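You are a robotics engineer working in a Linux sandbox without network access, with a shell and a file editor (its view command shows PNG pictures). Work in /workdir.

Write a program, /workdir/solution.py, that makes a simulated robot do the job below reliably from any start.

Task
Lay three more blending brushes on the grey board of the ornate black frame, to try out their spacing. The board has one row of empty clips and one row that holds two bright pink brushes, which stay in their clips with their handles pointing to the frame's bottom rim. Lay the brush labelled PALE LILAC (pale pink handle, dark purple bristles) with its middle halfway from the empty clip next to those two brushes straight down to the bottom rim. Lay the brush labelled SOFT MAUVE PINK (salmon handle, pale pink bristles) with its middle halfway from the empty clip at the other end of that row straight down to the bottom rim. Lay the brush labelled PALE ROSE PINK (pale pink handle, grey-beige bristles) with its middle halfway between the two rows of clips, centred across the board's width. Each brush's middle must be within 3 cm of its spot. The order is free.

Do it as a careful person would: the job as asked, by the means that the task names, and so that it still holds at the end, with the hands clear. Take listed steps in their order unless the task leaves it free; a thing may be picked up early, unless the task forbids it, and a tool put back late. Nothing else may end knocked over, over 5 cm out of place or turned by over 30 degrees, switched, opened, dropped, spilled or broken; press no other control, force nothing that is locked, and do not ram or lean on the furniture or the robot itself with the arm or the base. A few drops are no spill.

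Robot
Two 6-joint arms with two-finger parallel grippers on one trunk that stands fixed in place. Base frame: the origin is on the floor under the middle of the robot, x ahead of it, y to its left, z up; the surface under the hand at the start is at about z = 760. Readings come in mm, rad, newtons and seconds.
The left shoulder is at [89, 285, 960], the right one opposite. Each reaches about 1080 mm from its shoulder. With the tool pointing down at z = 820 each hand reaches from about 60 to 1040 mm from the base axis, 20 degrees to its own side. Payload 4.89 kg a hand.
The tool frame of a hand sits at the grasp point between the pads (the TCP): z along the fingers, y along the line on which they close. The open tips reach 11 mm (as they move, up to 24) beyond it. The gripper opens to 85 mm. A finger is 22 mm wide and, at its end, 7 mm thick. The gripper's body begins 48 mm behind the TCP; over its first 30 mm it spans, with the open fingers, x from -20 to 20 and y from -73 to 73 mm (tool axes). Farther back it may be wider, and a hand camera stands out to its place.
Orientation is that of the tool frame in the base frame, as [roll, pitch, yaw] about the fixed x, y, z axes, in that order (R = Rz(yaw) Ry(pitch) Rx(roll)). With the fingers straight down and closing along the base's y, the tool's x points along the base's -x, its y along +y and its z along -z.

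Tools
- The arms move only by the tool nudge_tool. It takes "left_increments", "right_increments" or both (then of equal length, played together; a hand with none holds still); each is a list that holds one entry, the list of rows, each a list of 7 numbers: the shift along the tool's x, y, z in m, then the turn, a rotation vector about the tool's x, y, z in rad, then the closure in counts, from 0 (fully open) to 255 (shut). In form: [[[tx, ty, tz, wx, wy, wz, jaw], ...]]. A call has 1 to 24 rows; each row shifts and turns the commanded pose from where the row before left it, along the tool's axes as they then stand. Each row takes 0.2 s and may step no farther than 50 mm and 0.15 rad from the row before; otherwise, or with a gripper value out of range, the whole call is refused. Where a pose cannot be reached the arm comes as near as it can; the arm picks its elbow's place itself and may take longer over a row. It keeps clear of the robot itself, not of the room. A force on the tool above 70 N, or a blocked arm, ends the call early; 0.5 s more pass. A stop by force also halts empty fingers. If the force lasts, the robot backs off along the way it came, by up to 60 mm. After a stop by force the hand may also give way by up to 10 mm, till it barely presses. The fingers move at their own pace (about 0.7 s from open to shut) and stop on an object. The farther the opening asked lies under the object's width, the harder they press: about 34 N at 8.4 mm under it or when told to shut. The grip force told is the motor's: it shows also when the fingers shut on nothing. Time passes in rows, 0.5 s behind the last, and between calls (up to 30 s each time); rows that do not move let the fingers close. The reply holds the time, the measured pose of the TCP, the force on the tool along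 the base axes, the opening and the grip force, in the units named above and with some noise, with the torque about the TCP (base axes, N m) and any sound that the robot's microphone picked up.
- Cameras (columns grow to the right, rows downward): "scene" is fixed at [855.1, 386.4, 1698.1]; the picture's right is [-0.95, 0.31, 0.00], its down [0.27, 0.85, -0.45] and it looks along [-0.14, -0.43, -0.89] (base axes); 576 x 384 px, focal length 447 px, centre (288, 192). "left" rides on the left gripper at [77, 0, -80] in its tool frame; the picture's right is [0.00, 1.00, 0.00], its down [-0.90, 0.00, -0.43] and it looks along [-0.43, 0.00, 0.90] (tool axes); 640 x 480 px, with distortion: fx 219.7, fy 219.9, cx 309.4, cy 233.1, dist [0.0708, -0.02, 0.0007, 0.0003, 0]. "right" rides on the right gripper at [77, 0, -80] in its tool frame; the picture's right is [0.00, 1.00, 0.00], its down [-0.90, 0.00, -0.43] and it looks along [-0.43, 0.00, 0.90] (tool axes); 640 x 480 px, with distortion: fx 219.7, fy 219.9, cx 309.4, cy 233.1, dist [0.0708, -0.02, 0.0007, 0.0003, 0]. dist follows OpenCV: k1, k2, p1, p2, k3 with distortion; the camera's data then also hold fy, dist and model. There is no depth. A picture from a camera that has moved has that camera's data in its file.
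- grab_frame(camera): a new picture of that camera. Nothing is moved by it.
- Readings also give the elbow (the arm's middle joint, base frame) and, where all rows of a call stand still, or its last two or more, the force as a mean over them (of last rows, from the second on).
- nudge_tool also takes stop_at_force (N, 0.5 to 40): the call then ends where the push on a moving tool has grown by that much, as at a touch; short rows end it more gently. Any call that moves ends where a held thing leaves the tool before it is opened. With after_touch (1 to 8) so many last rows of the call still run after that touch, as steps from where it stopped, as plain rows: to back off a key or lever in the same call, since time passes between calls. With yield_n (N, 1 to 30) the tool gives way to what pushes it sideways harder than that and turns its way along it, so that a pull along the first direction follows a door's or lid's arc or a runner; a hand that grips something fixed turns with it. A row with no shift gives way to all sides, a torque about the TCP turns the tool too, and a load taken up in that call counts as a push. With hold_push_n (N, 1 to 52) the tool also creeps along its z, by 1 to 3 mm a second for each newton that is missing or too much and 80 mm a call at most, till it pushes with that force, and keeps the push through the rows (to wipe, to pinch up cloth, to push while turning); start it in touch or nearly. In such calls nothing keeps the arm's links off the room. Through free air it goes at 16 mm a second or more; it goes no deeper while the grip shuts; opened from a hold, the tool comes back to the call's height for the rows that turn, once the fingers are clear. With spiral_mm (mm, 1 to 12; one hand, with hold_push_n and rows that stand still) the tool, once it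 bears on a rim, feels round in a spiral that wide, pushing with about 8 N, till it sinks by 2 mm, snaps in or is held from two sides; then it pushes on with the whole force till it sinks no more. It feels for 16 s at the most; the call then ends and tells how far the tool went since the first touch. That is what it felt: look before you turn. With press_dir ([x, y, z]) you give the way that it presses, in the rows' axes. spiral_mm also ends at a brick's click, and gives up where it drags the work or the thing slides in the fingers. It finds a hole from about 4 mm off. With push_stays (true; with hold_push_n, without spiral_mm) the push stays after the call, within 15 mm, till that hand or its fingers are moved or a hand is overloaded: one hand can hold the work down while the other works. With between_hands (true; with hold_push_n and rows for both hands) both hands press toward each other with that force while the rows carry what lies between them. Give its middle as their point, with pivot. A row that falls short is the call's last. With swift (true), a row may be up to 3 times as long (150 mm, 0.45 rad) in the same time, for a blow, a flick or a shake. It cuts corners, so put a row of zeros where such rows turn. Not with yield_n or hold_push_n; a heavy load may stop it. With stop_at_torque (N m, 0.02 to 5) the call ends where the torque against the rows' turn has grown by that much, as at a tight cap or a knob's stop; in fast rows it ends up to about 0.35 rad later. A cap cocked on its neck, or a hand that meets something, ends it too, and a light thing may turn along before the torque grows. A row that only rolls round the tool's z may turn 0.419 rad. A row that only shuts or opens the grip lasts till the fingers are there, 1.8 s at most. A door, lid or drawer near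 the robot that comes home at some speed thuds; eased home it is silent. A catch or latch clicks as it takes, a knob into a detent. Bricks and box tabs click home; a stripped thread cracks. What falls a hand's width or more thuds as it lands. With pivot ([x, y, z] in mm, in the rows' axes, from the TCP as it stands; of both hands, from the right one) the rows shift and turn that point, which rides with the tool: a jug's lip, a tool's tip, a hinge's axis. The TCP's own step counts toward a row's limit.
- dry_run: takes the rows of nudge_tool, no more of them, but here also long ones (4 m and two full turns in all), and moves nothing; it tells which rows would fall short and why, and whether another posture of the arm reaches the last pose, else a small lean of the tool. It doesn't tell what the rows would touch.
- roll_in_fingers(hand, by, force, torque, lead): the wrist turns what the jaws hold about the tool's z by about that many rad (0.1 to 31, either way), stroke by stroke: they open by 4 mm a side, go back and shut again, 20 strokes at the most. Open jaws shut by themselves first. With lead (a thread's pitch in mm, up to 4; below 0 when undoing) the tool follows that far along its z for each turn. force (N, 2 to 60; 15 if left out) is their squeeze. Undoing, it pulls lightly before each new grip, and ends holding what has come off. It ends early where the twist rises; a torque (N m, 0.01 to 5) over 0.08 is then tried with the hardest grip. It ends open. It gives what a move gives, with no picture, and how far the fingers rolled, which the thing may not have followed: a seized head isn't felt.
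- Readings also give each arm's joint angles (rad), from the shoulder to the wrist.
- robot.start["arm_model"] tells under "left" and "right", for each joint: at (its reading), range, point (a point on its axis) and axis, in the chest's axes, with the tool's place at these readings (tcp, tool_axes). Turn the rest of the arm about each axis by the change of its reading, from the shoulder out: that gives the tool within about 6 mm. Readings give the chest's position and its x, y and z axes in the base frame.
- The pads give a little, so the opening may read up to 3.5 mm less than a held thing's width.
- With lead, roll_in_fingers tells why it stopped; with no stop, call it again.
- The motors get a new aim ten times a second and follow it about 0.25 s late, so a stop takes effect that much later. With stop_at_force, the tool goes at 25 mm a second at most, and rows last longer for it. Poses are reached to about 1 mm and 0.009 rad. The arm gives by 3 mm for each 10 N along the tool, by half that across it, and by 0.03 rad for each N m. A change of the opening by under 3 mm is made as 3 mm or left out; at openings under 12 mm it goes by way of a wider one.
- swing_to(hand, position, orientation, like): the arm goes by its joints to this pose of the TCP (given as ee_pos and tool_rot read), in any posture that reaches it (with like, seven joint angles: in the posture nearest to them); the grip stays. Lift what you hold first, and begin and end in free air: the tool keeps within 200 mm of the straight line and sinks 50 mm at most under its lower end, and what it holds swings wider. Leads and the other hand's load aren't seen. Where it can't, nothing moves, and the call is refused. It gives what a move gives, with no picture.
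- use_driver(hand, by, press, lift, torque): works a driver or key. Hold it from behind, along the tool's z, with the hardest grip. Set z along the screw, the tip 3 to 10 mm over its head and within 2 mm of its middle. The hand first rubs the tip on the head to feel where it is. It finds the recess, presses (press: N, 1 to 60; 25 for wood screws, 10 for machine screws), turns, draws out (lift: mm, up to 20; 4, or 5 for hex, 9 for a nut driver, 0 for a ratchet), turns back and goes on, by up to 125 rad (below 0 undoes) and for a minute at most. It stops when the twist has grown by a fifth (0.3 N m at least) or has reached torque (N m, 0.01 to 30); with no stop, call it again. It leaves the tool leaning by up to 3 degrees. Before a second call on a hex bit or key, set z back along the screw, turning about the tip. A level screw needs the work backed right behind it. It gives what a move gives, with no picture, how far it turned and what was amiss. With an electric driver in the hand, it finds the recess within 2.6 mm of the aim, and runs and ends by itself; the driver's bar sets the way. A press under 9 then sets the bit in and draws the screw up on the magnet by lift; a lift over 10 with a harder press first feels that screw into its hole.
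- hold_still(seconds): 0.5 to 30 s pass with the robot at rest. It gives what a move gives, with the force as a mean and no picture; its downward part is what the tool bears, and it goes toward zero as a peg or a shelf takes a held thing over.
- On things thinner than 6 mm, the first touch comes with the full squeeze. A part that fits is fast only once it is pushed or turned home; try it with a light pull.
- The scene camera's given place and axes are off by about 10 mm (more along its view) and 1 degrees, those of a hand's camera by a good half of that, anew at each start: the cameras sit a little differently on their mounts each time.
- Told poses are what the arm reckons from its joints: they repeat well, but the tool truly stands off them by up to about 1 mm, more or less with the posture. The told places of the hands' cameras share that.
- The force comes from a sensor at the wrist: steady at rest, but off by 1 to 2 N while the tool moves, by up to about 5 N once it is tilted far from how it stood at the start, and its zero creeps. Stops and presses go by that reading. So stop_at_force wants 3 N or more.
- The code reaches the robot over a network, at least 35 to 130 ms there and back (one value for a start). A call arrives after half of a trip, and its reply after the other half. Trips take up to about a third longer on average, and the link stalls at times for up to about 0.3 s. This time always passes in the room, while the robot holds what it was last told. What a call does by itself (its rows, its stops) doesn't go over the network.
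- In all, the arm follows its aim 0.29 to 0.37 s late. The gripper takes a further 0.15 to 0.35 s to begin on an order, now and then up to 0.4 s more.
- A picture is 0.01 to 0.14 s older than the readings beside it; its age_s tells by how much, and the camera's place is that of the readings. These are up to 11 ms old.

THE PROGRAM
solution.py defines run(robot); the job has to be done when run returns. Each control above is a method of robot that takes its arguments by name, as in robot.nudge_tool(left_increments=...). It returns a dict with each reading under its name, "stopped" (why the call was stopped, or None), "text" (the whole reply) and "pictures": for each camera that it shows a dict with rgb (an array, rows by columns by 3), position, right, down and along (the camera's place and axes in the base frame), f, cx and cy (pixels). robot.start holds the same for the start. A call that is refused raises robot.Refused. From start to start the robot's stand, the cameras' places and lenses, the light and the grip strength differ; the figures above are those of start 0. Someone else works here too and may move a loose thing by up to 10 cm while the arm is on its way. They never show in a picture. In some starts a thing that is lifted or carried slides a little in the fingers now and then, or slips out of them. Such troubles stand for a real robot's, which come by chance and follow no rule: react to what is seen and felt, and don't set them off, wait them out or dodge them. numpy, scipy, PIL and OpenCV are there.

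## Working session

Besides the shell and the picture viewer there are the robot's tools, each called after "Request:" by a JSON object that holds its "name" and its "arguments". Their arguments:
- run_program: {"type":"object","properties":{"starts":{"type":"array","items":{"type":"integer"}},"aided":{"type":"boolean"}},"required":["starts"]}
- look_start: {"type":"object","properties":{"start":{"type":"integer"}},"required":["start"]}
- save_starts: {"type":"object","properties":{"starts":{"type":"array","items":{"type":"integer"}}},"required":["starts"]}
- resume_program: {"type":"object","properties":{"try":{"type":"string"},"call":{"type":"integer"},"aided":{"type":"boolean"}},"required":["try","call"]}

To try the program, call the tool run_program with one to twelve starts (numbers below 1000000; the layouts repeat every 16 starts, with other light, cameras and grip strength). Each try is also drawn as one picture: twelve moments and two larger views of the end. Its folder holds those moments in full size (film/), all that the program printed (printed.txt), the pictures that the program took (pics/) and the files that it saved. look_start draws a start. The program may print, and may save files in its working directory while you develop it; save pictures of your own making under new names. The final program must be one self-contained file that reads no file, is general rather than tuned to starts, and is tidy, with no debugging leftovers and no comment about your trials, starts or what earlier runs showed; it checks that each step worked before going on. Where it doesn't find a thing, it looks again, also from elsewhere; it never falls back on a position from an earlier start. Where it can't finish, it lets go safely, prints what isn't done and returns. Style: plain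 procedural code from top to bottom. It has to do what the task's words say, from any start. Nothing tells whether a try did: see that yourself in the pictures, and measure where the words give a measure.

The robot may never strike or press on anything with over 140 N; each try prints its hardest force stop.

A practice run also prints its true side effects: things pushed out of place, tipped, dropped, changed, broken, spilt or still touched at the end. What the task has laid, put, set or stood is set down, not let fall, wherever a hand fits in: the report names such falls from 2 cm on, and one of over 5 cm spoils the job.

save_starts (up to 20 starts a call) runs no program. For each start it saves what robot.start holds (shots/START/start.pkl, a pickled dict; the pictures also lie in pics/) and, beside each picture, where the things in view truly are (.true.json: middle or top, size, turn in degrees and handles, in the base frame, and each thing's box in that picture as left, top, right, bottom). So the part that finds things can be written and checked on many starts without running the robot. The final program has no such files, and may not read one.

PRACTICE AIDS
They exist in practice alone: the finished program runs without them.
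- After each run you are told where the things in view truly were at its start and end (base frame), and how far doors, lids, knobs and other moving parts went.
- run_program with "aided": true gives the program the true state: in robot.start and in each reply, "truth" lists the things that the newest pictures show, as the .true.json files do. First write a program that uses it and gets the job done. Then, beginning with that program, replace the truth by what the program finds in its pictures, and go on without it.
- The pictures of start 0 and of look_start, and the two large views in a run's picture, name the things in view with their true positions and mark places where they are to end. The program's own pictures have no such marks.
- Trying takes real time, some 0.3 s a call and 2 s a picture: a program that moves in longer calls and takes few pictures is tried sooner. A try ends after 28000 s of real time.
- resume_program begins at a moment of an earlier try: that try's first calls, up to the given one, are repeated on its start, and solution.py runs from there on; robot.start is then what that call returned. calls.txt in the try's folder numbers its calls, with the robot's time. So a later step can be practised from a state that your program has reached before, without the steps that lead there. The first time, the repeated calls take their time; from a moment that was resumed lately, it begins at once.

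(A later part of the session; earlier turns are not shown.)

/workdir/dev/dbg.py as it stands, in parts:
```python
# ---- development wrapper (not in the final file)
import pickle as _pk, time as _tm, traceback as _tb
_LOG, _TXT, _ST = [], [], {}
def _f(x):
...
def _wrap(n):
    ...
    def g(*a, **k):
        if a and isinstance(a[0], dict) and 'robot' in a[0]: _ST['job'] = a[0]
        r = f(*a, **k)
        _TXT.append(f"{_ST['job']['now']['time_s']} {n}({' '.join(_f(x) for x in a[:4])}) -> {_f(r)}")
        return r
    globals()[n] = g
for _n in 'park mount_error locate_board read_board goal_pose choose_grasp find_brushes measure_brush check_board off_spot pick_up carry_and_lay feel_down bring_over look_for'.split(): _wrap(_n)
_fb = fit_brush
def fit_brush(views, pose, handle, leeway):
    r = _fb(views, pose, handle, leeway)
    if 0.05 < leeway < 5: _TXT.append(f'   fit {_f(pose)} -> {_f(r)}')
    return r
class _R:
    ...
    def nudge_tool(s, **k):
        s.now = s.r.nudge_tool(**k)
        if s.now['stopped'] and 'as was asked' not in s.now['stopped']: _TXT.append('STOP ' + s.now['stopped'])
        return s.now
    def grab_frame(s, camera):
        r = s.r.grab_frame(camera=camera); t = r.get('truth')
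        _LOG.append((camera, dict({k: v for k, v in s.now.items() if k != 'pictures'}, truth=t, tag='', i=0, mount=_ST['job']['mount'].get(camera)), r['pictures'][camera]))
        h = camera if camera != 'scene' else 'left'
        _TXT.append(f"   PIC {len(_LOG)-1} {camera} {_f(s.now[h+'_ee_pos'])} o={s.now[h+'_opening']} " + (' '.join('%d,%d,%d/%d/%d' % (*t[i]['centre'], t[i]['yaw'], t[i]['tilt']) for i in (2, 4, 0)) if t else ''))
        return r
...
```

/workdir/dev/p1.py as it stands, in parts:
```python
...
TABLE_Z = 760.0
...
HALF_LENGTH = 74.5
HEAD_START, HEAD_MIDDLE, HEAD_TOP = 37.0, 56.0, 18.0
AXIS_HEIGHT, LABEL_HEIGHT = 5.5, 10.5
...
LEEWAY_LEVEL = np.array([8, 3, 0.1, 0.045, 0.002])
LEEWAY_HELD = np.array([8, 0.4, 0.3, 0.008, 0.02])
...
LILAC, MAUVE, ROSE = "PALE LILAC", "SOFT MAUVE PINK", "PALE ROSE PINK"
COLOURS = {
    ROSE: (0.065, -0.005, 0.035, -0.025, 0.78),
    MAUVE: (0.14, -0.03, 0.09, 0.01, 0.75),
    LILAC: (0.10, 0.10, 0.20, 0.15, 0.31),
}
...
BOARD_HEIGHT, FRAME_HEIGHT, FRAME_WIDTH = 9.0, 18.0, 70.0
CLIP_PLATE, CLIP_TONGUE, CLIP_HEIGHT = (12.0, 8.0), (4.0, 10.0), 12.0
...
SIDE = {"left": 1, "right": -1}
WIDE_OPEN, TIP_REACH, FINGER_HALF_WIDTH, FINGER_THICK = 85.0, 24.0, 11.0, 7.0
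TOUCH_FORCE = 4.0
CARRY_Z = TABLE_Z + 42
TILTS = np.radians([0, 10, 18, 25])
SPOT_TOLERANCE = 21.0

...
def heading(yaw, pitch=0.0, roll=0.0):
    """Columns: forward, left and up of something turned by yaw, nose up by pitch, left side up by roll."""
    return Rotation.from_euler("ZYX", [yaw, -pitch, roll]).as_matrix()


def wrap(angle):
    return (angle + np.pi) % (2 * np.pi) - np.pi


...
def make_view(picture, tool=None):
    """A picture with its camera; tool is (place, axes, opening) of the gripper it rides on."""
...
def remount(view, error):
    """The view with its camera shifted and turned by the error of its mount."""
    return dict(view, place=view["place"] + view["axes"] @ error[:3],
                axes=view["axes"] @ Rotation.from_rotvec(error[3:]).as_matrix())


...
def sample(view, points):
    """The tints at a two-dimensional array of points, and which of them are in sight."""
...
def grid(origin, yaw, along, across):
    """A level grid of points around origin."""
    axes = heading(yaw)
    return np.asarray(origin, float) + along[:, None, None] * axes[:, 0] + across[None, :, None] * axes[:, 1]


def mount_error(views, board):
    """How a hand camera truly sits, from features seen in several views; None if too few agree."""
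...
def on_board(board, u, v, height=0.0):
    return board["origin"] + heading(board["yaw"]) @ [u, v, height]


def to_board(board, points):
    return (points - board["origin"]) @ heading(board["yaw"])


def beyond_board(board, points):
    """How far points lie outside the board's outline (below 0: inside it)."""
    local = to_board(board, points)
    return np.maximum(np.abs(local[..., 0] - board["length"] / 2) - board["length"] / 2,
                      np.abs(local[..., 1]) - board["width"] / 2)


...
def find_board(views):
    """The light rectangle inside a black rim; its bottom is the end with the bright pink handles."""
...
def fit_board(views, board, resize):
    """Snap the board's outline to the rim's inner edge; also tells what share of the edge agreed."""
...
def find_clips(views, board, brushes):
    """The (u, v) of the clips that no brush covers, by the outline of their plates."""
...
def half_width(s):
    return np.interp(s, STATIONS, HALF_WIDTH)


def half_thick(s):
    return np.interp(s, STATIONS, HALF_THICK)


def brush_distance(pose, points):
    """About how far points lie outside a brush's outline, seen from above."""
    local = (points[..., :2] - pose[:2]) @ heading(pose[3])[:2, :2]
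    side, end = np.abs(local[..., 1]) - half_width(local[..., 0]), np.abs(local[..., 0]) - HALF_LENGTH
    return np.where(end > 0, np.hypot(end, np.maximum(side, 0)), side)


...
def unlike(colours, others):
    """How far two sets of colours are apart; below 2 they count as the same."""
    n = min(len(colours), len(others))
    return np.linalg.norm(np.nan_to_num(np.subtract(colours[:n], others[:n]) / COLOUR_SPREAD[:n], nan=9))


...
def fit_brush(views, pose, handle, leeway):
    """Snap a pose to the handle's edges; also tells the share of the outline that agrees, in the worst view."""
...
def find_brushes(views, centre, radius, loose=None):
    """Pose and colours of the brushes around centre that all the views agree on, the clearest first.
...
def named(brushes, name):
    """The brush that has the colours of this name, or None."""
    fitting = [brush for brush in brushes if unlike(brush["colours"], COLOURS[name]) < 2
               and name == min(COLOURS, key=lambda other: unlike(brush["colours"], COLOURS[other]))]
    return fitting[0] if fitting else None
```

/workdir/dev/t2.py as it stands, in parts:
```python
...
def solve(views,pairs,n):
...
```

```bash
cd /workdir && cat > dev/p2.py <<'E'


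# ------------------------------------------------------------------ the arms

def tool_axes(yaw, tilt, lean):
    """The tool with its camera behind it and its fingers pointing forward by tilt and left by lean."""
    return Rotation.from_euler("ZXY", [yaw, lean, -tilt]).as_matrix() * [-1, 1, -1]


def tool_pose(job, hand):
    now = job["now"]
    return np.array(now[hand + "_ee_pos"], float), Rotation.from_euler("xyz", now[hand + "_tool_rot"]).as_matrix()


def tool_angles(job, hand):
    yaw, lean, tilt = Rotation.from_matrix(tool_pose(job, hand)[1] * [-1, 1, -1]).as_euler("ZXY")
    return np.array([yaw, -tilt, lean])


def opening(job, hand):
    return job["now"][hand + "_opening"]


def tip_drop(tilt):
    """How far the lowest corner of the fingers is under the TCP."""
    return TIP_REACH * np.cos(tilt) + FINGER_HALF_WIDTH * abs(np.sin(tilt))


def shoulder(job, hand):
    start = job["robot"].start
    return np.add(start["arm_model"][hand]["point"][0], start["chest position"])


def reaches(job, hand, place, angles):
    """Whether the arm gets to this pose with every joint well inside its range."""
    if abs(angles[0]) > 2.7:
        return False
    start = job["robot"].start
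    model, chest = start["arm_model"][hand], np.array(start["chest axes"], float)
    joints = [i for i, axis in enumerate(model["axis"]) if any(axis)]
    at, limits, points, axes = (np.array(model[key], float)[joints] for key in ("at", "range", "point", "axis"))
    goal, goal_axes = chest @ (np.asarray(place) - start["chest position"]), chest @ tool_axes(*angles)
    change = np.zeros(len(joints))
    for _ in range(30):
        turn, shift, lines = np.eye(3), np.zeros(3), []
        for point, axis, step in zip(points, axes, Rotation.from_rotvec(axes * change[:, None]).as_matrix()):
            lines.append((turn @ point + shift, turn @ axis))
            turn, shift = turn @ step, shift + turn @ (point - step @ point)
        tcp = turn @ model["tcp"] + shift
        twist = Rotation.from_matrix(goal_axes @ np.array(model["tool_axes"]) @ turn.T).as_rotvec()
        miss = np.r_[(goal - tcp) / 300, twist]
        if np.linalg.norm(miss) < 1e-3:
            return bool(((at + change > limits[:, 0] + 0.25) & (at + change < limits[:, 1] - 0.25)).all())
        pivots, ways = np.array(lines).transpose(1, 0, 2)
        jacobian = np.c_[np.cross(ways, tcp - pivots) / 300, ways]
        move = jacobian @ np.linalg.solve(jacobian.T @ jacobian + 1e-3 * np.eye(6), miss)
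        change += move * min(1, 0.3 / np.abs(move).max())
    return False


def nudge(job, hand, rows, **options):
    """Play the rows; tells why they were stopped, or None."""
    jaw = float(np.clip(255 * (1 - job["grip"][hand] / WIDE_OPEN), 0, 255))
    rows = [[float(value) for value in row] + [jaw] for row in rows]
    for first in range(0, len(rows), 24):
        job["now"] = job["robot"].nudge_tool(**{hand + "_increments": [rows[first:first + 24]]}, **options)
        if job["now"]["stopped"]:
            return job["now"]["stopped"]
    return None


def straight_rows(job, hand, goal, angles, step):
    (place, axes), first = tool_pose(job, hand), tool_angles(job, hand)
    count = int(max(np.linalg.norm(goal - place) / step, np.linalg.norm(angles - first) / 0.11)) + 1
    rows = []
    for i in range(1, count + 1):
        turn = Rotation.from_matrix(axes.T @ tool_axes(*(first + (angles - first) * i / count))).as_rotvec()
        turn *= min(1, 0.145 / max(np.linalg.norm(turn), 1e-9))
        rows.append([*(axes.T @ (goal - place) / count / 1000), *turn])
        axes = axes @ Rotation.from_rotvec(turn).as_matrix()
    return rows


def holding(job, hand):
    return job["grip"][hand] == 0 and opening(job, hand) > 3


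def go(job, hand, goal, angles, step=40.0):
    """Move straight through free air. Ends early if the fingers lose what they hold."""
    for _ in range(2):
        stopped = nudge(job, hand, straight_rows(job, hand, goal, angles, step))
        if stopped and "left the tool" in stopped:
            nudge(job, hand, np.zeros((3, 6)))
            if not holding(job, hand):
                return
        elif stopped:
            raise RuntimeError(f"the {hand} arm was {stopped}")
        elif np.linalg.norm(tool_pose(job, hand)[0] - goal) < 4:
            return
    raise RuntimeError(f"the {hand} arm did not get to {np.round(goal)}")


def rise(job, hand, z):
    """Go up to this height, along the fingers if they lean sideways."""
    place, angles = tool_pose(job, hand)[0], tool_angles(job, hand)
    up = heading(angles[0], 0.0, angles[2])[:, 2]
    if place[2] < z - 0.5:
        go(job, hand, place + up * (z - place[2]) / up[2], angles, 15.0)


def feel_down(job, hand, goal, angles):
    """Sink slowly to the goal, or till the hand touches something; tells whether it did."""
    return nudge(job, hand, straight_rows(job, hand, goal, angles, 3.0), stop_at_force=TOUCH_FORCE) is not None


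def grip(job, hand, width):
    job["grip"][hand] = width
    if abs(opening(job, hand) - width) > 1.5:
        nudge(job, hand, np.zeros((1, 6)))


def release(job, hand):
    """Open just enough to free a brush and lift the fingers clear of it."""
    if job["grip"][hand] == 0:
        rise(job, hand, tool_pose(job, hand)[0][2] + 4 * abs(tool_angles(job, hand)[2]))
        grip(job, hand, max(opening(job, hand) + 8, 18))
    rise(job, hand, CARRY_Z + 45)


def park(job, hand):
    """Set down whatever the hand still holds and take it out of the way."""
    if holding(job, hand):
        feel_down(job, hand, np.r_[tool_pose(job, hand)[0][:2], TABLE_Z + TIP_REACH - 5], tool_angles(job, hand))
    release(job, hand)
    job["grip"][hand] = WIDE_OPEN
    go(job, hand, np.array([540, 400 * SIDE[hand], TABLE_Z + 220]), np.zeros(3))


def photograph(job, hand):
    picture = job["robot"].grab_frame(camera=hand)["pictures"][hand]
    view = make_view(picture, (*tool_pose(job, hand), opening(job, hand)))
    return remount(view, job["mount"].get(hand, np.zeros(6)))


def look_from(job, hand, eye, yaw):
    """A picture looking down from eye, or from as near to it as the arm reaches."""
    yaw = float(np.clip(wrap(yaw), -2.4, 2.4))
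    inward = (shoulder(job, hand) - eye) * [1, 1, 0]
    inward /= np.linalg.norm(inward)
    for back in range(0, 400, 20):
        angles = (yaw, min(back / 500, 0.3) * max(-inward @ heading(yaw)[:, 0], 0), 0.0)
        place = eye + back * inward - tool_axes(*angles) @ job["camera"][hand]
        if reaches(job, hand, place, angles):
            job["grip"][hand] = WIDE_OPEN
            go(job, hand, place, angles)
            grip(job, hand, WIDE_OPEN)
            return photograph(job, hand)
    raise RuntimeError(f"the {hand} camera cannot be brought over {eye.round()}")


def look_closely(job, hand, pose):
    """Two views of a brush's place, from its left and its right."""
    back = -45 if abs(pose[3]) < 2.4 else 45
    eyes = [np.r_[pose[:2], TABLE_Z + 180] + heading(pose[3]) @ [back, across, 0] for across in (-40, 40)]
    eyes.sort(key=lambda eye: np.linalg.norm(eye - tool_pose(job, hand)[0]))
    return [look_from(job, hand, eye, pose[3] + np.pi * (back > 0)) for eye in eyes][::-1]


# ------------------------------------------------------------------ the plan

def pose_on_board(board, pose):
    """A brush's pose in the base frame, from its pose in the board's axes."""
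    return np.r_[on_board(board, *pose[:3]), wrap(pose[3] + board["yaw"]), pose[4:]]


def clip_distance(clips, local):
    """How far places on the board are from the nearest clip's tongue."""
    over = np.abs(local[..., None, :2] - clips) - CLIP_TONGUE
    return np.linalg.norm(np.maximum(over, 0), axis=-1).min(-1)


def find_pink(views, board):
    """The poses of the bright pink brushes on the board."""
    brushes = find_brushes(views, on_board(board, board["length"] / 4, 0, AXIS_HEIGHT), board["width"] / 2)
    return np.array([brush["pose"] for brush in brushes
                     if brush["colours"][0] > 0.24 and beyond_board(board, brush["pose"][:3]) < 0][:2])


def read_board(views, board, pink):
    """The clips, the two pink brushes and the three spots, in the board's axes; None if unclear."""
    if len(pink) != 2:
        return None
    clips = find_clips(views, board, pink)
    pink = np.array([np.r_[to_board(board, pose[:3])[:2], AXIS_HEIGHT, pose[3] - board["yaw"], 0, 0] for pose in pink])
    is_lower = clips[:, 0] < pink[:, 0].mean() + HALF_LENGTH
    rows = []
    for group in (clips[is_lower], clips[~is_lower]):
        level = np.abs(group[:, :1] - group[:, 0]) < 7
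        if len(group) < 3 or level.sum(1).max() < 3:
            return None
        rows.append(group[level[np.argmax(level.sum(1))]])
    lower, upper = rows

    # Even gaps from the pink brushes to the far rim show that no clip was overlooked.
    away = -np.sign(pink[:, 1].mean())
    lower = lower[np.argsort(away * lower[:, 1])]
    gaps = np.diff(np.r_[(away * pink[:, 1]).max(), away * lower[:, 1], board["width"] / 2])
    if gaps.max() > 1.5 * gaps[1:-1].min() or gaps.min() < 0.55 * np.median(gaps):
        return None
    spots = {LILAC: lower[0] * [0.5, 1], MAUVE: lower[-1] * [0.5, 1],
             ROSE: np.array([(lower[:, 0].mean() + upper[:, 0].mean()) / 2, 0])}
    return {"clips": np.r_[lower, upper, [[lower[0, 0], v] for v in pink[:, 1]]], "pink": pink, "spots": spots}


def locate_board(job, views):
    """Find the board anew in these views; tells whether it was found."""
    board = find_board(views)
    if board is not None:
        board, share = fit_board(views, board, resize=True)
        if share > 0.7:
            job["board"] = board
            return True
    return False


def first_sight(job, hand):
    """Roughly where the board is: by the scene camera, else by the hand's."""
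    board = find_board([make_view(job["robot"].grab_frame(camera="scene")["pictures"]["scene"])])
    for x, y in ((750, 0), (750, 250), (500, 0), (500, 250)):
        if board is None:
            board = find_board([look_from(job, hand, np.array([x, y * SIDE[hand], TABLE_Z + 380]), 0.0)])
    if board is None:
        raise RuntimeError("the frame was not found")
    return board


def survey(job, hand):
    """Look at the frame from several sides, to learn how the hand's camera sits and what is on the board."""
    side = SIDE[hand]
    eyes = ((0, 210, 200, 0), (100, 230, 165, -75), (50, 80, 165, 55), (20, 0, 230, 0), (60, 20, 150, -10))
    for extra in (0, 20, -15):
        board = first_sight(job, hand)
        views = [look_from(job, hand, on_board(board, u - extra, side * v, height + abs(extra)), side * np.radians(yaw))
                 for u, v, height, yaw in eyes]
        error = mount_error(views, board)
        if error is None or not locate_board(job, [remount(view, error) for view in views]):
            continue
        pink = max((find_pink([remount(view, error)], job["board"]) for view in views[-2:]), key=len)

        # The pink brushes lie flat on the board, which tells the camera's height more exactly.
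        if len(pink):
            views += look_closely(job, hand, np.r_[pink[:, :3].mean(0), pink[0, 3:]])
            closer = find_pink([remount(view, error) for view in views[-2:]], job["board"])
            if len(closer) == 2:
                pink = closer
                error[:3] -= views[0]["axes"][2] * (pink[:, 2].mean() - TABLE_Z - BOARD_HEIGHT - AXIS_HEIGHT)
        views = [remount(view, error) for view in views]
        if locate_board(job, views):
            job["layout"] = job["layout"] or read_board(views, job["board"], pink)
            if job["layout"]:
                job["mount"][hand] = error
                return
    raise RuntimeError("the board and its clips could not be measured")


def flat_pose(board, clips, spot, taken, best_yaw):
    """The pose nearest to the spot in which a brush lies flat on the board, clear of rim, clips and brushes.

    A brush is longer than the way from a clip to the rim, so its neck may pass between two clips."""
    steps = np.arange(-110, 111.0)
    local = grid([*spot, 0], 0.0, steps, steps)
    free = np.min([clip_distance(clips, local)] + [brush_distance(pose, local) - 2 for pose in taken], axis=0)
    inside = -beyond_board(dict(board, origin=np.zeros(3), yaw=0.0), local)
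    shifts = local[..., :2].reshape(-1, 2) - spot
    shifts = shifts[np.linalg.norm(shifts, axis=1) < SPOT_TOLERANCE - 2.5]
    s = np.arange(-72.5, 73, 2.5)
    radius = np.minimum(half_width(s), HALF_LENGTH - np.abs(s))
    best, best_cost = None, np.inf
    for yaw in best_yaw + np.radians(np.arange(-30, 31)):
        cells = np.moveaxis(shifts[:, None] + np.outer(s, heading(yaw)[:2, 0]) - steps[0], 2, 0)
        room, to_rim = ((ndimage.map_coordinates(field, cells, order=1) - radius).min(1) for field in (free, inside))
        cost = (np.linalg.norm(shifts, axis=1) + 3 * abs(yaw - best_yaw) - 0.5 * np.minimum(room, 8)
                + 10 * np.maximum(2.5 - room, 0) + 10 * np.maximum(-2.5 - to_rim, 0))
        if cost.min() < best_cost:
            best, best_cost = np.r_[spot + shifts[np.argmin(cost)], AXIS_HEIGHT, yaw, 0, 0], cost.min()
    return best


def plan_goals(job, hand, name):
    """Settle where this brush is to lie, in the board's axes. The two tight spots get their room first."""
    board, layout = job["board"], job["layout"]
    for each in (LILAC, MAUVE, name):
        if each not in job["goals"]:
            spot = layout["spots"][each]
            way = on_board(board, *spot) - shoulder(job, hand)
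            best_yaw = wrap(np.arctan2(way[1], way[0]) - board["yaw"]) if each == ROSE else 0.0
            taken = [*layout["pink"], *job["goals"].values()]
            job["goals"][each] = flat_pose(board, layout["clips"], spot, taken, best_yaw)


def floor_height(job, view, points, others):
    """The height of whatever a finger would come down on at these points."""
    board = job["board"]
    beyond = beyond_board(board, points)
    top, seen = sample(view, points * [1, 1, 0] + [0, 0, TABLE_Z + BOARD_HEIGHT])
    height = np.where(beyond < 2, TABLE_Z + BOARD_HEIGHT, TABLE_Z)
    ornament = (beyond < 1.6 * FRAME_WIDTH) & seen & (top[..., 2] < 0.2)
    height[(beyond >= 2) & ((beyond < 20) | ornament)] = TABLE_Z + FRAME_HEIGHT
    height[clip_distance(job["layout"]["clips"], to_board(board, points)) < 1] = TABLE_Z + BOARD_HEIGHT + CLIP_HEIGHT
    for pose in others + [pose_on_board(board, pose) for pose in job["layout"]["pink"]]:
        s = (points - pose[:3]) @ heading(pose[3])[:, 0]
        crest = pose[2] + s * np.tan(pose[4]) + np.where(s > HEAD_START, HEAD_TOP, half_thick(s))
        height = np.where(brush_distance(pose, points) < 0.5, np.maximum(height, crest), height)
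    return height


def grasp_place(pose, station, tilt):
    """The TCP's place for fingers astride the brush at this station, as deep as its underside."""
    on_axis = pose[:3] + station * heading(pose[3], pose[4])[:, 0]
    return on_axis - heading(pose[3])[:, 0] * TIP_REACH * np.sin(tilt) + [0, 0, tip_drop(tilt) - AXIS_HEIGHT]


def choose_grasp(job, hand, view, pose, others, goal, failed):
    """A grip near the middle, with room for the fingers, that the arm reaches here and at the goal; or None.

    A brush that has rolled over is to be set down with a lean, so that it tips back onto its flat side."""
    options = []
    for station, margin in itertools.product((0, 6, 12, -8, -18, -28, -38, -48), (4.5, 2.5)):
        along = station + np.linspace(-1, 1, 13) * (FINGER_HALF_WIDTH + 1)
        half = half_width(along[1:-1]).max()
        across = np.linspace(half + 1, half + margin + FINGER_THICK + 1, 7)
        floor = floor_height(job, view, grid(pose[:3], pose[3], along, np.r_[-across, across]), others)
        depth = pose[2] + station * np.sin(pose[4]) - floor.max()
        cost = abs(station) / 6 + 3 * max(3 - depth, 0) - 1.5 * margin + 12 * sum(abs(station - s) < 7 for s in failed)
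        options.append((cost, station, 2 * (half + margin)))
    for (_, station, width), lean, tilt in itertools.product(sorted(options), (-np.sign(pose[5]) * LEAN, 0.0), TILTS):
        pick_tilt = min(tilt + pose[4], TILTS[-1] + 0.04)
        if (reaches(job, hand, grasp_place(goal, station, tilt) + [0, 0, 50], (goal[3], tilt, 0.0))
                and reaches(job, hand, grasp_place(goal, station, tilt) + [0, 0, 50], (goal[3], tilt, 1.15 * lean))
                and reaches(job, hand, grasp_place(pose, station, pick_tilt) + [0, 0, 50], (pose[3], pick_tilt, 0.0))):
            return {"station": station, "width": width, "pick_tilt": pick_tilt, "tilt": tilt, "lean": lean}
    return None


# ------------------------------------------------------------------- the job

def surface_z(job, place):
    """About how high a brush's axis lies at this place."""
    return TABLE_Z + AXIS_HEIGHT + np.interp(beyond_board(job["board"], place), [-20, 10, 45, FRAME_WIDTH + 10],
                                             [BOARD_HEIGHT, FRAME_HEIGHT - 2, FRAME_HEIGHT - 4, 0])


def pick_out(job, views, place, radius, name):
    """The named brush around a place, or None, and the other brushes there.

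    Once handled it may hide its bristles: it is then the one with its handle that is no other known brush."""
    handle = COLOURS[name][:2] if name in job["handled"] else None
    brushes = find_brushes(views, np.r_[place[:2], surface_z(job, place[:3])], radius, handle)
    brush = named(brushes, name)
    if brush is None and handle:
        strangers = [other for other in brushes if unlike(other["colours"], handle) < 1.5
                     and not any(unlike(other["colours"], known["colours"]) < 1
                                 or np.linalg.norm(other["pose"][:2] - known["pose"][:2]) < 12
                                 for known in job["bystanders"] if unlike(known["colours"], handle) < 2.5)]
        brush = min(strangers, key=lambda other: np.linalg.norm(other["pose"][:2] - place[:2]), default=None)
    elif brush is not None and not handle:
        job["bystanders"] += [other for other in brushes if not any(named([other], each) for each in COLOURS)]
    return brush, [other for other in brushes if other is not brush]


def look_over(job, hand, place):
    """A view of a place from well above."""
    return look_from(job, hand, np.array([place[0] - 85, place[1], TABLE_Z + 270]), 0.0)


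def measure_brush(job, hand, name, pose):
    """Find the brush at or around its last known pose: (its pose, the poses of its neighbours, a view), or None."""
    last_known = pose[:3]
    for offset in (None, (0, 0), (-60, 0), (0, 90), (0, -90), (90, 0)):
        if offset is not None:
            place = last_known + [*offset, 0]
            brush, _ = pick_out(job, [look_over(job, hand, place)], place, 170, name)
            if brush is None:
                continue
            pose = brush["pose"]
        for _ in range(2):
            views = look_closely(job, hand, pose)
            brush, others = pick_out(job, views, pose, 115, name)
            if brush is None:
                break
            if np.linalg.norm(brush["pose"][:2] - pose[:2]) < 35 and abs(wrap(brush["pose"][3] - pose[3])) < 0.6:
                return brush["pose"], [other["pose"] for other in others], views[0]
            pose = brush["pose"]
    return None


def check_board(job, hand, view):
    """The board as this view shows it; if the frame is not where it was, it is found again."""
    board, share = fit_board([view], job["board"], resize=False)
    if share > 0.6:
        return board
    if not locate_board(job, [view]):
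        place, angles = tool_pose(job, hand)[0], tool_angles(job, hand)
        go(job, hand, place + heading(angles[0]) @ [-90, 0, 110], angles, 25.0)
        found = locate_board(job, [photograph(job, hand)])
        go(job, hand, place, angles, 25.0)
        if not found:
            raise RuntimeError("the frame is no longer where it was")
    return job["board"]


def off_spot(job, board, name, pose):
    """How far the brush's middle is from its spot."""
    middle = pose[:3] + heading(*pose[3:])[:, 2] * (HEAD_TOP - AXIS_HEIGHT) / 2
    return np.linalg.norm(to_board(board, middle)[:2] - job["layout"]["spots"][name])


def lies_flat(pose):
    return abs(pose[5]) < 1 and pose[2] + 50 * abs(pose[4]) < TABLE_Z + BOARD_HEIGHT + AXIS_HEIGHT + 4


def in_tool(job, hand, pose):
    """A brush's middle and axes in the tool's axes."""
    place, axes = tool_pose(job, hand)
    return (pose[:3] - place) @ axes, axes.T @ heading(*pose[3:])


def held_pose(job, hand, hold):
    place, axes = tool_pose(job, hand)
    return np.r_[place + axes @ hold[0], Rotation.from_matrix(axes @ hold[1]).as_euler("ZYX") * [1, -1, 1]]


def pick_up(job, hand, name, pose, grasp):
    """Grip the brush. Tells how it then lies in the tool, or "moved" or "missed"."""
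    station, tilt = grasp["station"], grasp["pick_tilt"]
    job["grip"][hand] = grasp["width"]
    place = grasp_place(pose, station, tilt)
    go(job, hand, np.r_[place[:2], max(place[2] + 35, CARRY_Z + tip_drop(tilt))], (pose[3], tilt, 0.0))
    grip(job, hand, grasp["width"])
    seen, share = fit_brush([photograph(job, hand)], pose, COLOURS[name], LEEWAY_LEVEL)
    if share < 0.45 or np.linalg.norm(seen[:2] - pose[:2]) > 7:
        return "moved"
    pose, place, angles = seen, grasp_place(seen, station, tilt), (seen[3], tilt, 0.0)
    touched = feel_down(job, hand, place - [0, 0, 5], angles)
    z = tool_pose(job, hand)[0][2]
    if z > place[2] + AXIS_HEIGHT - 1:
        return "missed"
    go(job, hand, np.r_[place[:2], z + 1.2 if touched else place[2] - 1], angles)
    seen, share = fit_brush([photograph(job, hand)], pose, COLOURS[name], LEEWAY_LEVEL)
    if share < 0.35 or np.linalg.norm(seen[:2] - pose[:2]) > 7:
        return "moved"
    grip(job, hand, 0)
    job["handled"].add(name)
    if not 4 < opening(job, hand) < grasp["width"] - 2:
        return "missed"

    # The pads centre the brush and square it, flat or on edge; the opening tells which.
    under_pads = station + np.linspace(-1, 1, 5) * FINGER_HALF_WIDTH
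    on_edge = opening(job, hand) < (half_width(under_pads) + half_thick(under_pads)).max() - 1.2
    roll = np.sign(seen[5]) * np.pi / 2 if on_edge else np.pi * round(seen[5] / np.pi)
    middle, axes = in_tool(job, hand, np.r_[seen[:3], tool_angles(job, hand)[0], seen[4], roll])
    return middle * [1, 0, 1], axes


def bring_over(hold, goal, tilt, lean):
    """The TCP's place and the tool's angles that put the held brush at the goal."""
    way = tool_axes(0.0, tilt, lean) @ hold[1][:, 0]
    angles = (goal[3] - np.arctan2(way[1], way[0]), tilt, lean)
    return goal[:3] - tool_axes(*angles) @ hold[0], angles


def carry_and_lay(job, hand, name, hold, grasp):
    """Carry the brush low to its goal and set it down by touch. Tells where it was last in the fingers."""
    tilt, board = grasp["tilt"], job["board"]
    rolled = abs(held_pose(job, hand, hold)[5]) > 1
    hover = max(CARRY_Z + tip_drop(tilt), tool_pose(job, hand)[0][2] + 25)
    for attempt in range(3):
        rise(job, hand, hover)
        place, angles = bring_over(hold, pose_on_board(board, job["goals"][name]), tilt, 0.0)
        if holding(job, hand):
            go(job, hand, np.r_[place[:2], hover], angles, 25.0)
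        if not holding(job, hand):
            break

        # The brush may have slid in the fingers, and the frame may have been moved.
        view, width = photograph(job, hand), opening(job, hand)
        seen, share = fit_brush([view], held_pose(job, hand, hold), COLOURS[name], LEEWAY_HELD)
        if share > 0.35:
            hold = in_tool(job, hand, seen)
        board = check_board(job, hand, view)
        aim, angles = bring_over(hold, pose_on_board(board, job["goals"][name]), tilt, rolled * grasp["lean"])
        if np.linalg.norm(aim[:2] - place[:2]) > 20 and attempt < 2:
            continue
        if holding(job, hand):
            go(job, hand, aim + [0, 0, CLIP_HEIGHT + 9 + 6 * rolled], angles, 10.0)
        if holding(job, hand):
            feel_down(job, hand, aim - [0, 0, 8], angles)
        is_down = tool_pose(job, hand)[0][2] < aim[2] + 5 + 10 * rolled and abs(opening(job, hand) - width) < 1
        if is_down or not holding(job, hand):
            break
    return held_pose(job, hand, hold)


def lay_brush(job, hand, name, pose):
    """Bring the brush to its spot, again and again if need be, till it is seen to lie there."""
    plan_goals(job, hand, name)
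    failed, propped = [], 0
    for attempts_left in range(10, -1, -1):
        found = measure_brush(job, hand, name, pose)
        if found is None:
            return
        pose, others, view = found
        at_spot = False
        if beyond_board(job["board"], pose[:3]) < 0:
            miss = off_spot(job, check_board(job, hand, view), name, pose)
            at_spot = miss < SPOT_TOLERANCE
        grasp = choose_grasp(job, hand, view, pose, others, pose_on_board(job["board"], job["goals"][name]), failed)
        can_go_on = grasp is not None and attempts_left > 0
        if at_spot and (lies_flat(pose) or propped == 2 or not can_go_on):
            job["laid"][name] = (pose, miss)
            return
        if not can_go_on:
            return
        propped += at_spot
        hold = pick_up(job, hand, name, pose, grasp)
        if hold == "missed":
            failed.append(grasp["station"])
        elif hold != "moved":
            pose, failed = carry_and_lay(job, hand, name, hold, grasp), []
            if not holding(job, hand):
                print(f"{name} slipped out of the fingers; looking for it.")
        release(job, hand)


def look_for(job, hand, names, widely):
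    """Rough poses of the named brushes that lie on this hand's side of the frame or on it."""
    beside = job["board"]["width"] / 2 + FRAME_WIDTH + 50
    places = [(60, beside)] + widely * [(80, 30), (-90, beside), (200, beside), (60, beside + 170), (-170, 60)]
    found = {}
    for u, v in places:
        if len(found) < len(names):
            place = on_board(job["board"], u, v * SIDE[hand])
            view = look_over(job, hand, place)
            for name in names:
                brush, _ = pick_out(job, [view], place, 170, name)
                if brush is not None:
                    found.setdefault(name, brush["pose"])
    return found


def check_laid(job, hand):
    """Look once more at the brushes on the board, and strike off any that has left its spot."""
    view = look_from(job, hand, on_board(job["board"], 50, 0, 210), 0.0)
    board = check_board(job, hand, view)
    for name, (pose, _) in list(job["laid"].items()):
        pose, share = fit_brush([view], pose, COLOURS[name], LEEWAY_LEVEL)
        miss = off_spot(job, board, name, pose)
        job["laid"][name] = (pose, miss)
        if share < 0.35 or miss > SPOT_TOLERANCE + 2:
            del job["laid"][name]


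def run(robot):
    job = {"robot": robot, "now": robot.start, "grip": {hand: WIDE_OPEN for hand in SIDE}, "camera": {}, "mount": {},
           "board": None, "layout": None, "goals": {}, "laid": {}, "handled": set(), "bystanders": []}
    for hand in SIDE:
        place, axes = tool_pose(job, hand)
        job["camera"][hand] = (robot.start["pictures"][hand]["position"] - place) @ axes

    # The hands take turns; from its second turn on, a hand searches farther afield.
    try:
        park(job, "right")
        for turn, hand in enumerate(list(SIDE) * 3):
            wanted = [name for name in COLOURS if name not in job["laid"]]
            if not wanted:
                break
            try:
                if hand not in job["mount"]:
                    survey(job, hand)
                for name, pose in look_for(job, hand, wanted, widely=turn > 1).items():
                    lay_brush(job, hand, name, pose)
                if len(job["laid"]) == len(COLOURS):
                    check_laid(job, hand)
            except (RuntimeError, robot.Refused) as trouble:
                print(f"Interrupted: {trouble}.")
                job["mount"].pop(hand, None)
            park(job, hand)
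    except (RuntimeError, robot.Refused) as trouble:
        print(f"Stopped: {trouble}.")

    for name in COLOURS:
        if name in job["laid"]:
            pose, miss = job["laid"][name]
            print(f"{name} lies on the board, {miss:.0f} mm from its spot{'' if lies_flat(pose) else ', but not flat'}.")
        else:
            print(f"NOT DONE: {name} was not seen to lie at its spot.")
E
python3 - <<'E'
s=open('/workdir/dev/p1.py').read()
s=s.replace("TILTS = np.radians([0, 10, 18, 25])\nSPOT_TOLERANCE = 21.0","TILTS, LEAN = np.radians([0, 10, 18, 25]), np.radians(28)\nSPOT_TOLERANCE = 22.0")
open('/workdir/dev/p1.py','w').write(s)
s=open('/workdir/dev/dbg.py').read()
s=s.replace("'park mount_error locate_board read_board goal_pose choose_grasp find_brushes measure_brush check_board off_spot pick_up carry_and_lay feel_down bring_over look_for'","'park mount_error locate_board find_pink read_board choose_grasp measure_brush off_spot lies_flat pick_up carry_and_lay look_for'")
s=s.replace("""{n}({' '.join(_f(x) for x in a[:4])}) -> {_f(r)}\")""","""{n}({' '.join(x[-9:] for x in a[:4] if isinstance(x, str))}) -> {_f(r[0] if isinstance(r, tuple) else r)}\")""")
s=s.replace("if 0.05 < leeway < 5: _TXT","if _sy._getframe(1).f_code.co_name != 'find_brushes': _TXT").replace("import pickle as _pk,","import sys as _sy, pickle as _pk,")
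s=s.replace("        return s.now\n","        if 'stop_at_force' in k and s.now['stopped']: _h = list(k)[0].split('_')[0]; _TXT.append(f\"   touch {_f(s.now[_h+'_ee_pos'])} o={s.now[_h+'_opening']} F={_f(s.now[_h+'_wrist_force'])}\")\n        return s.now\n")
open('/workdir/dev/dbg.py','w').write(s)
E
cat > dev/sab.py <<'E'


# ---- practice only: drop each brush once at a chance place, to exercise the recovery
_cl = carry_and_lay
def carry_and_lay(job, hand, name, hold, grasp):
    if name in _ST.setdefault('dropped', set()): return _cl(job, hand, name, hold, grasp)
    _ST['dropped'].add(name)
    rng = _ST.setdefault('rng', np.random.default_rng(int(job['robot'].start['pictures']['scene']['rgb'].sum())))
    hover = CARRY_Z + tip_drop(grasp['tilt'])
    rise(job, hand, hover)
    place, angles = bring_over(hold, pose_on_board(job['board'], job['goals'][name]), grasp['tilt'], 0.0)
    f = rng.uniform(-0.05, 1); p0, a0 = tool_pose(job, hand)[0], tool_angles(job, hand)
    lean = rng.choice([-0.5, 0, 0.5])
    p, a = p0 + f * (np.r_[place[:2], hover] - p0), a0 + f * (angles - a0) + [rng.normal() * 0.15, 0, lean]
    if not reaches(job, hand, p, a): a[2] *= -1
    if holding(job, hand): go(job, hand, p, a, 25.0)
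    _TXT.append(f'DROP f={f:.2f} lean={a[2]:.1f}')
    grip(job, hand, 35); grip(job, hand, 0)
    return held_pose(job, hand, hold)
E
cat dev/p1.py dev/p2.py > dev/sol.py; cat dev/p1.py dev/p2.py dev/dbg.py > solution.py; python3 -c "import solution"; python3 -m pyflakes dev/sol.py 2>&1 | head
```

```text
python3.13: No module named pyflakes
```

Request:
{"name": "run_program", "arguments": {"starts": [14,18,20], "aided": true}}

```text
start 14: the program ran to its end; ended at 190 s after 121 calls; force stops 0; side effects: none; picture: runs/007_start14/film.png
truly, at the start (base frame, mm): blending brush middle [775.0, -279.0, 772.0], turned 9.0 degrees; fourth lower clip space top [796.0, -82.0, 769.0], turned -90.0 degrees; blending brush middle [816.0, 176.0, 772.0], turned -11.0 degrees; board middle top [945.0, -60.0, 769.0], turned -90.0 degrees; blending brush middle [828.0, 219.0, 772.0], turned 8.0 degrees; lower board space top [795.0, -20.0, 769.0], turned -90.0 degrees; blank card middle [750.0, 415.0, 760.0], turned -86.0 degrees; blending brush middle [821.0, 292.0, 772.0], turned -1.0 degrees; blending brush middle [824.0, 255.0, 772.0], turned -1.0 degrees; blending brush middle [787.0, -310.0, 772.0], turned -5.0 degrees; blending brush middle [778.0, -344.0, 772.0], turned -1.0 degrees; blending brush middle [822.0, -155.0, 781.0], turned -1.0 degrees; blending brush middle [776.0, -373.0, 772.0], turned 1.0 degrees; sixth lower clip tongue middle [854.0, -158.0, 776.0], turned to -0.0 degrees (shut 0.0, open 28.0); blending brush middle [829.0, -120.0, 781.0], turned 2.0 degrees; blending brush middle [779.0, -403.0, 772.0], turned 5.0 degrees
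truly, at the end (base frame, mm): blending brush middle [821.0, -81.0, 781.0], turned 18.0 degrees; fourth lower clip space top [796.0, -82.0, 769.0], turned -90.0 degrees; blending brush middle [929.0, -58.0, 781.0], turned -35.0 degrees; board middle top [945.0, -60.0, 769.0], turned -90.0 degrees; blending brush middle [819.0, 30.0, 781.0], turned -20.0 degrees; lower board space top [795.0, -20.0, 769.0], turned -90.0 degrees; label strip middle [642.0, -537.0, 760.0], its own corners [[645.0, -501.0, 761.0], [630.0, -572.0, 761.0], [639.0, -574.0, 761.0], [654.0, -502.0, 761.0]], 100% lying open; label strip middle [674.0, -552.0, 761.0], its own corners [[665.0, -518.0, 762.0], [674.0, -587.0, 762.0], [683.0, -586.0, 762.0], [674.0, -517.0, 762.0]], 100% lying open; blank card middle [750.0, 415.0, 760.0], turned -86.0 degrees; label strip middle [702.0, -541.0, 761.0], its own corners [[703.0, -506.0, 762.0], [692.0, -575.0, 763.0], [701.0, -576.0, 763.0], [712.0, -507.0, 762.0]], 100% lying open; blending brush middle [772.0, -429.0, 772.0], turned 4.0 degrees; blending brush middle [779.0, -403.0, 772.0], turned 5.0 degrees; blending brush middle [776.0, -373.0, 772.0], turned 1.0 degrees; label strip middle [730.0, -563.0, 760.0], its own corners [[716.0, -528.0, 761.0], [735.0, -601.0, 761.0], [743.0, -598.0, 761.0], [725.0, -526.0, 761.0]], 100% lying open; blending brush middle [778.0, -344.0, 772.0], turned -1.0 degrees; blending brush middle [794.0, -453.0, 772.0], turned 7.0 degrees
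truly, parts that move: sixth lower clip tongue turns from 0 (shut) to 28 (open) degrees: -0 at the start, -0 to -0 on the way, -0 at the end; first lower clip tongue turns from 0 (shut) to 28 (open) degrees: -0 at the start, -0 to -0 on the way, -0 at the end; second lower clip tongue turns from 0 (shut) to 28 (open) degrees: -0 at the start, -0 to -0 on the way, -0 at the end; third lower clip tongue turns from 0 (shut) to 28 (open) degrees: -0 at the start, -0 to -0 on the way, -0 at the end; first upper clip tongue turns from 0 (shut) to 28 (open) degrees: -0 at the start, -0 to -0 on the way, -0 at the end; fourth lower clip tongue turns from 0 (shut) to 28 (open) degrees: -0 at the start, -0 to -0 on the way, -0 at the end; third upper clip tongue turns from 0 (shut) to 28 (open) degrees: -0 at the start, -0 to -0 on the way, -0 at the end; fifth lower clip tongue turns from 0 (shut) to 28 (open) degrees: -0 at the start, -0 to -0 on the way, -0 at the end
PALE ROSE PINK slipped out of the fingers; looking for it.
PALE ROSE PINK lies on the board, 3 mm from its spot.
SOFT MAUVE PINK lies on the board, 18 mm from its spot.
PALE LILAC lies on the board, 20 mm from its spot.
cpu 38 pics 46

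start 18: the program ran to its end; ended at 186 s after 116 calls; force stops 0; side effects: none; picture: runs/007_start18/film.png
truly, at the start (base frame, mm): blending brush middle [775.0, -279.0, 772.0], turned 9.0 degrees; fourth lower clip space top [796.0, -82.0, 769.0], turned -90.0 degrees; blending brush middle [816.0, 176.0, 772.0], turned -11.0 degrees; board middle top [945.0, -60.0, 769.0], turned -90.0 degrees; blending brush middle [828.0, 219.0, 772.0], turned 8.0 degrees; lower board space top [795.0, -20.0, 769.0], turned -90.0 degrees; blending brush middle [821.0, 292.0, 772.0], turned -1.0 degrees; blending brush middle [824.0, 255.0, 772.0], turned -1.0 degrees; blending brush middle [787.0, -310.0, 772.0], turned -5.0 degrees; blending brush middle [778.0, -344.0, 772.0], turned -1.0 degrees; blank card middle [750.0, 415.0, 760.0], turned -86.0 degrees; blending brush middle [776.0, -373.0, 772.0], turned 1.0 degrees; blending brush middle [822.0, -155.0, 781.0], turned -1.0 degrees; sixth lower clip tongue middle [854.0, -158.0, 776.0], turned to -0.0 degrees (shut 0.0, open 28.0); blending brush middle [779.0, -403.0, 772.0], turned 5.0 degrees; blending brush middle [829.0, -120.0, 781.0], turned 2.0 degrees
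truly, at the end (base frame, mm): blending brush middle [819.0, -79.0, 781.0], turned 17.0 degrees; fourth lower clip space top [796.0, -82.0, 769.0], turned -90.0 degrees; blending brush middle [925.0, -56.0, 781.0], turned -36.0 degrees; board middle top [945.0, -60.0, 769.0], turned -90.0 degrees; blending brush middle [818.0, 28.0, 781.0], turned -16.0 degrees; lower board space top [795.0, -20.0, 769.0], turned -90.0 degrees; label strip middle [642.0, -537.0, 760.0], its own corners [[645.0, -501.0, 761.0], [630.0, -572.0, 761.0], [639.0, -574.0, 761.0], [654.0, -502.0, 761.0]], 100% lying open; label strip middle [674.0, -552.0, 761.0], its own corners [[665.0, -518.0, 762.0], [674.0, -587.0, 762.0], [683.0, -586.0, 762.0], [674.0, -517.0, 762.0]], 100% lying open; blank card middle [750.0, 415.0, 760.0], turned -86.0 degrees; label strip middle [702.0, -541.0, 761.0], its own corners [[703.0, -506.0, 762.0], [692.0, -575.0, 763.0], [701.0, -576.0, 763.0], [712.0, -507.0, 762.0]], 100% lying open; blending brush middle [772.0, -429.0, 772.0], turned 4.0 degrees; blending brush middle [779.0, -403.0, 772.0], turned 5.0 degrees; blending brush middle [776.0, -373.0, 772.0], turned 1.0 degrees; label strip middle [730.0, -563.0, 760.0], its own corners [[716.0, -528.0, 761.0], [735.0, -601.0, 761.0], [743.0, -598.0, 761.0], [725.0, -526.0, 761.0]], 100% lying open; blending brush middle [778.0, -344.0, 772.0], turned -1.0 degrees; blank card middle [740.0, 565.0, 760.0], turned -97.0 degrees
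truly, parts that move: sixth lower clip tongue turns from 0 (shut) to 28 (open) degrees: -0 at the start, -0 to -0 on the way, -0 at the end; first lower clip tongue turns from 0 (shut) to 28 (open) degrees: -0 at the start, -0 to -0 on the way, -0 at the end; second lower clip tongue turns from 0 (shut) to 28 (open) degrees: -0 at the start, -0 to -0 on the way, -0 at the end; third lower clip tongue turns from 0 (shut) to 28 (open) degrees: -0 at the start, -0 to -0 on the way, -0 at the end; loose clip tongue turns from 0 (shut) to 28 (open) degrees: -0 at the start, -0 to -0 on the way, -0 at the end; first upper clip tongue turns from 0 (shut) to 28 (open) degrees: -0 at the start, -0 to -0 on the way, -0 at the end; second upper clip tongue turns from 0 (shut) to 28 (open) degrees: -0 at the start, -0 to -0 on the way, -0 at the end; fourth lower clip tongue turns from 0 (shut) to 28 (open) degrees: -0 at the start, -0 to -0 on the way, -0 at the end
PALE LILAC slipped out of the fingers; looking for it.
PALE ROSE PINK lies on the board, 5 mm from its spot.
SOFT MAUVE PINK lies on the board, 17 mm from its spot.
PALE LILAC lies on the board, 19 mm from its spot.
cpu 39 pics 44

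start 20: the program ran to its end; ended at 156 s after 102 calls; force stops 0; side effects: none; picture: runs/007_start20/film.png
truly, at the start (base frame, mm): blending brush middle [825.0, -229.0, 772.0], turned 9.0 degrees; fourth lower clip space top [846.0, -32.0, 769.0], turned -90.0 degrees; blending brush middle [866.0, 226.0, 772.0], turned -11.0 degrees; board middle top [995.0, -10.0, 769.0], turned -90.0 degrees; blending brush middle [878.0, 269.0, 772.0], turned 8.0 degrees; lower board space top [845.0, 30.0, 769.0], turned -90.0 degrees; blank card middle [800.0, 465.0, 760.0], turned -86.0 degrees; blending brush middle [874.0, 305.0, 772.0], turned -1.0 degrees; blending brush middle [871.0, 342.0, 772.0], turned -1.0 degrees; blending brush middle [828.0, -294.0, 772.0], turned -1.0 degrees; blending brush middle [837.0, -260.0, 772.0], turned -5.0 degrees; blending brush middle [826.0, -323.0, 772.0], turned 1.0 degrees; first lower clip tongue middle [904.0, 84.0, 776.0], turned to -0.0 degrees (shut 0.0, open 28.0); blending brush middle [829.0, -353.0, 772.0], turned 5.0 degrees; label strip middle [692.0, -487.0, 760.0], its own corners [[695.0, -451.0, 761.0], [680.0, -522.0, 761.0], [689.0, -524.0, 761.0], [704.0, -452.0, 761.0]], 100% lying open; blending brush middle [822.0, -379.0, 772.0], turned 4.0 degrees
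truly, at the end (base frame, mm): blending brush middle [870.0, -31.0, 781.0], turned 17.0 degrees; fourth lower clip space top [846.0, -32.0, 769.0], turned -90.0 degrees; blending brush middle [982.0, -10.0, 781.0], turned -33.0 degrees; board middle top [995.0, -10.0, 769.0], turned -90.0 degrees; blending brush middle [867.0, 91.0, 781.0], turned 13.0 degrees; lower board space top [845.0, 30.0, 769.0], turned -90.0 degrees; label strip middle [692.0, -487.0, 760.0], its own corners [[695.0, -451.0, 761.0], [680.0, -522.0, 761.0], [689.0, -524.0, 761.0], [704.0, -452.0, 761.0]], 100% lying open; label strip middle [724.0, -502.0, 761.0], its own corners [[715.0, -468.0, 762.0], [724.0, -537.0, 762.0], [733.0, -536.0, 762.0], [724.0, -467.0, 762.0]], 100% lying open; label strip middle [752.0, -491.0, 761.0], its own corners [[753.0, -456.0, 762.0], [742.0, -525.0, 763.0], [751.0, -526.0, 763.0], [762.0, -457.0, 762.0]], 100% lying open; blank card middle [800.0, 465.0, 760.0], turned -86.0 degrees; label strip middle [780.0, -513.0, 760.0], its own corners [[766.0, -478.0, 761.0], [785.0, -551.0, 761.0], [793.0, -548.0, 761.0], [775.0, -476.0, 761.0]], 100% lying open; label strip middle [812.0, -506.0, 761.0], its own corners [[791.0, -475.0, 761.0], [825.0, -542.0, 761.0], [833.0, -538.0, 761.0], [799.0, -471.0, 761.0]], 100% lying open; blending brush middle [822.0, -379.0, 772.0], turned 4.0 degrees; blending brush middle [829.0, -353.0, 772.0], turned 5.0 degrees; adhesive clip middle [757.0, -618.0, 765.0], turned -78.0 degrees; loose clip tongue middle [730.0, -648.0, 771.0], turned to -0.0 degrees (shut 0.0, open 28.0)
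truly, parts that move: first lower clip tongue turns from 0 (shut) to 28 (open) degrees: -0 at the start, -0 to -0 on the way, -0 at the end; loose clip tongue turns from 0 (shut) to 28 (open) degrees: -0 at the start, -0 to -0 on the way, -0 at the end; second lower clip tongue turns from 0 (shut) to 28 (open) degrees: -0 at the start, -0 to -0 on the way, -0 at the end; third lower clip tongue turns from 0 (shut) to 28 (open) degrees: -0 at the start, -0 to -0 on the way, -0 at the end; first upper clip tongue turns from 0 (shut) to 28 (open) degrees: -0 at the start, -0 to -0 on the way, -0 at the end; second upper clip tongue turns from 0 (shut) to 28 (open) degrees: -0 at the start, -0 to -0 on the way, -0 at the end; fourth lower clip tongue turns from 0 (shut) to 28 (open) degrees: -0 at the start, -0 to -0 on the way, -0 at the end; sixth lower clip tongue turns from 0 (shut) to 28 (open) degrees: -0 at the start, -0 to -0 on the way, -0 at the end
PALE ROSE PINK lies on the board, 1 mm from its spot.
SOFT MAUVE PINK lies on the board, 18 mm from its spot.
PALE LILAC lies on the board, 18 mm from its spot.
cpu 34 pics 40
```

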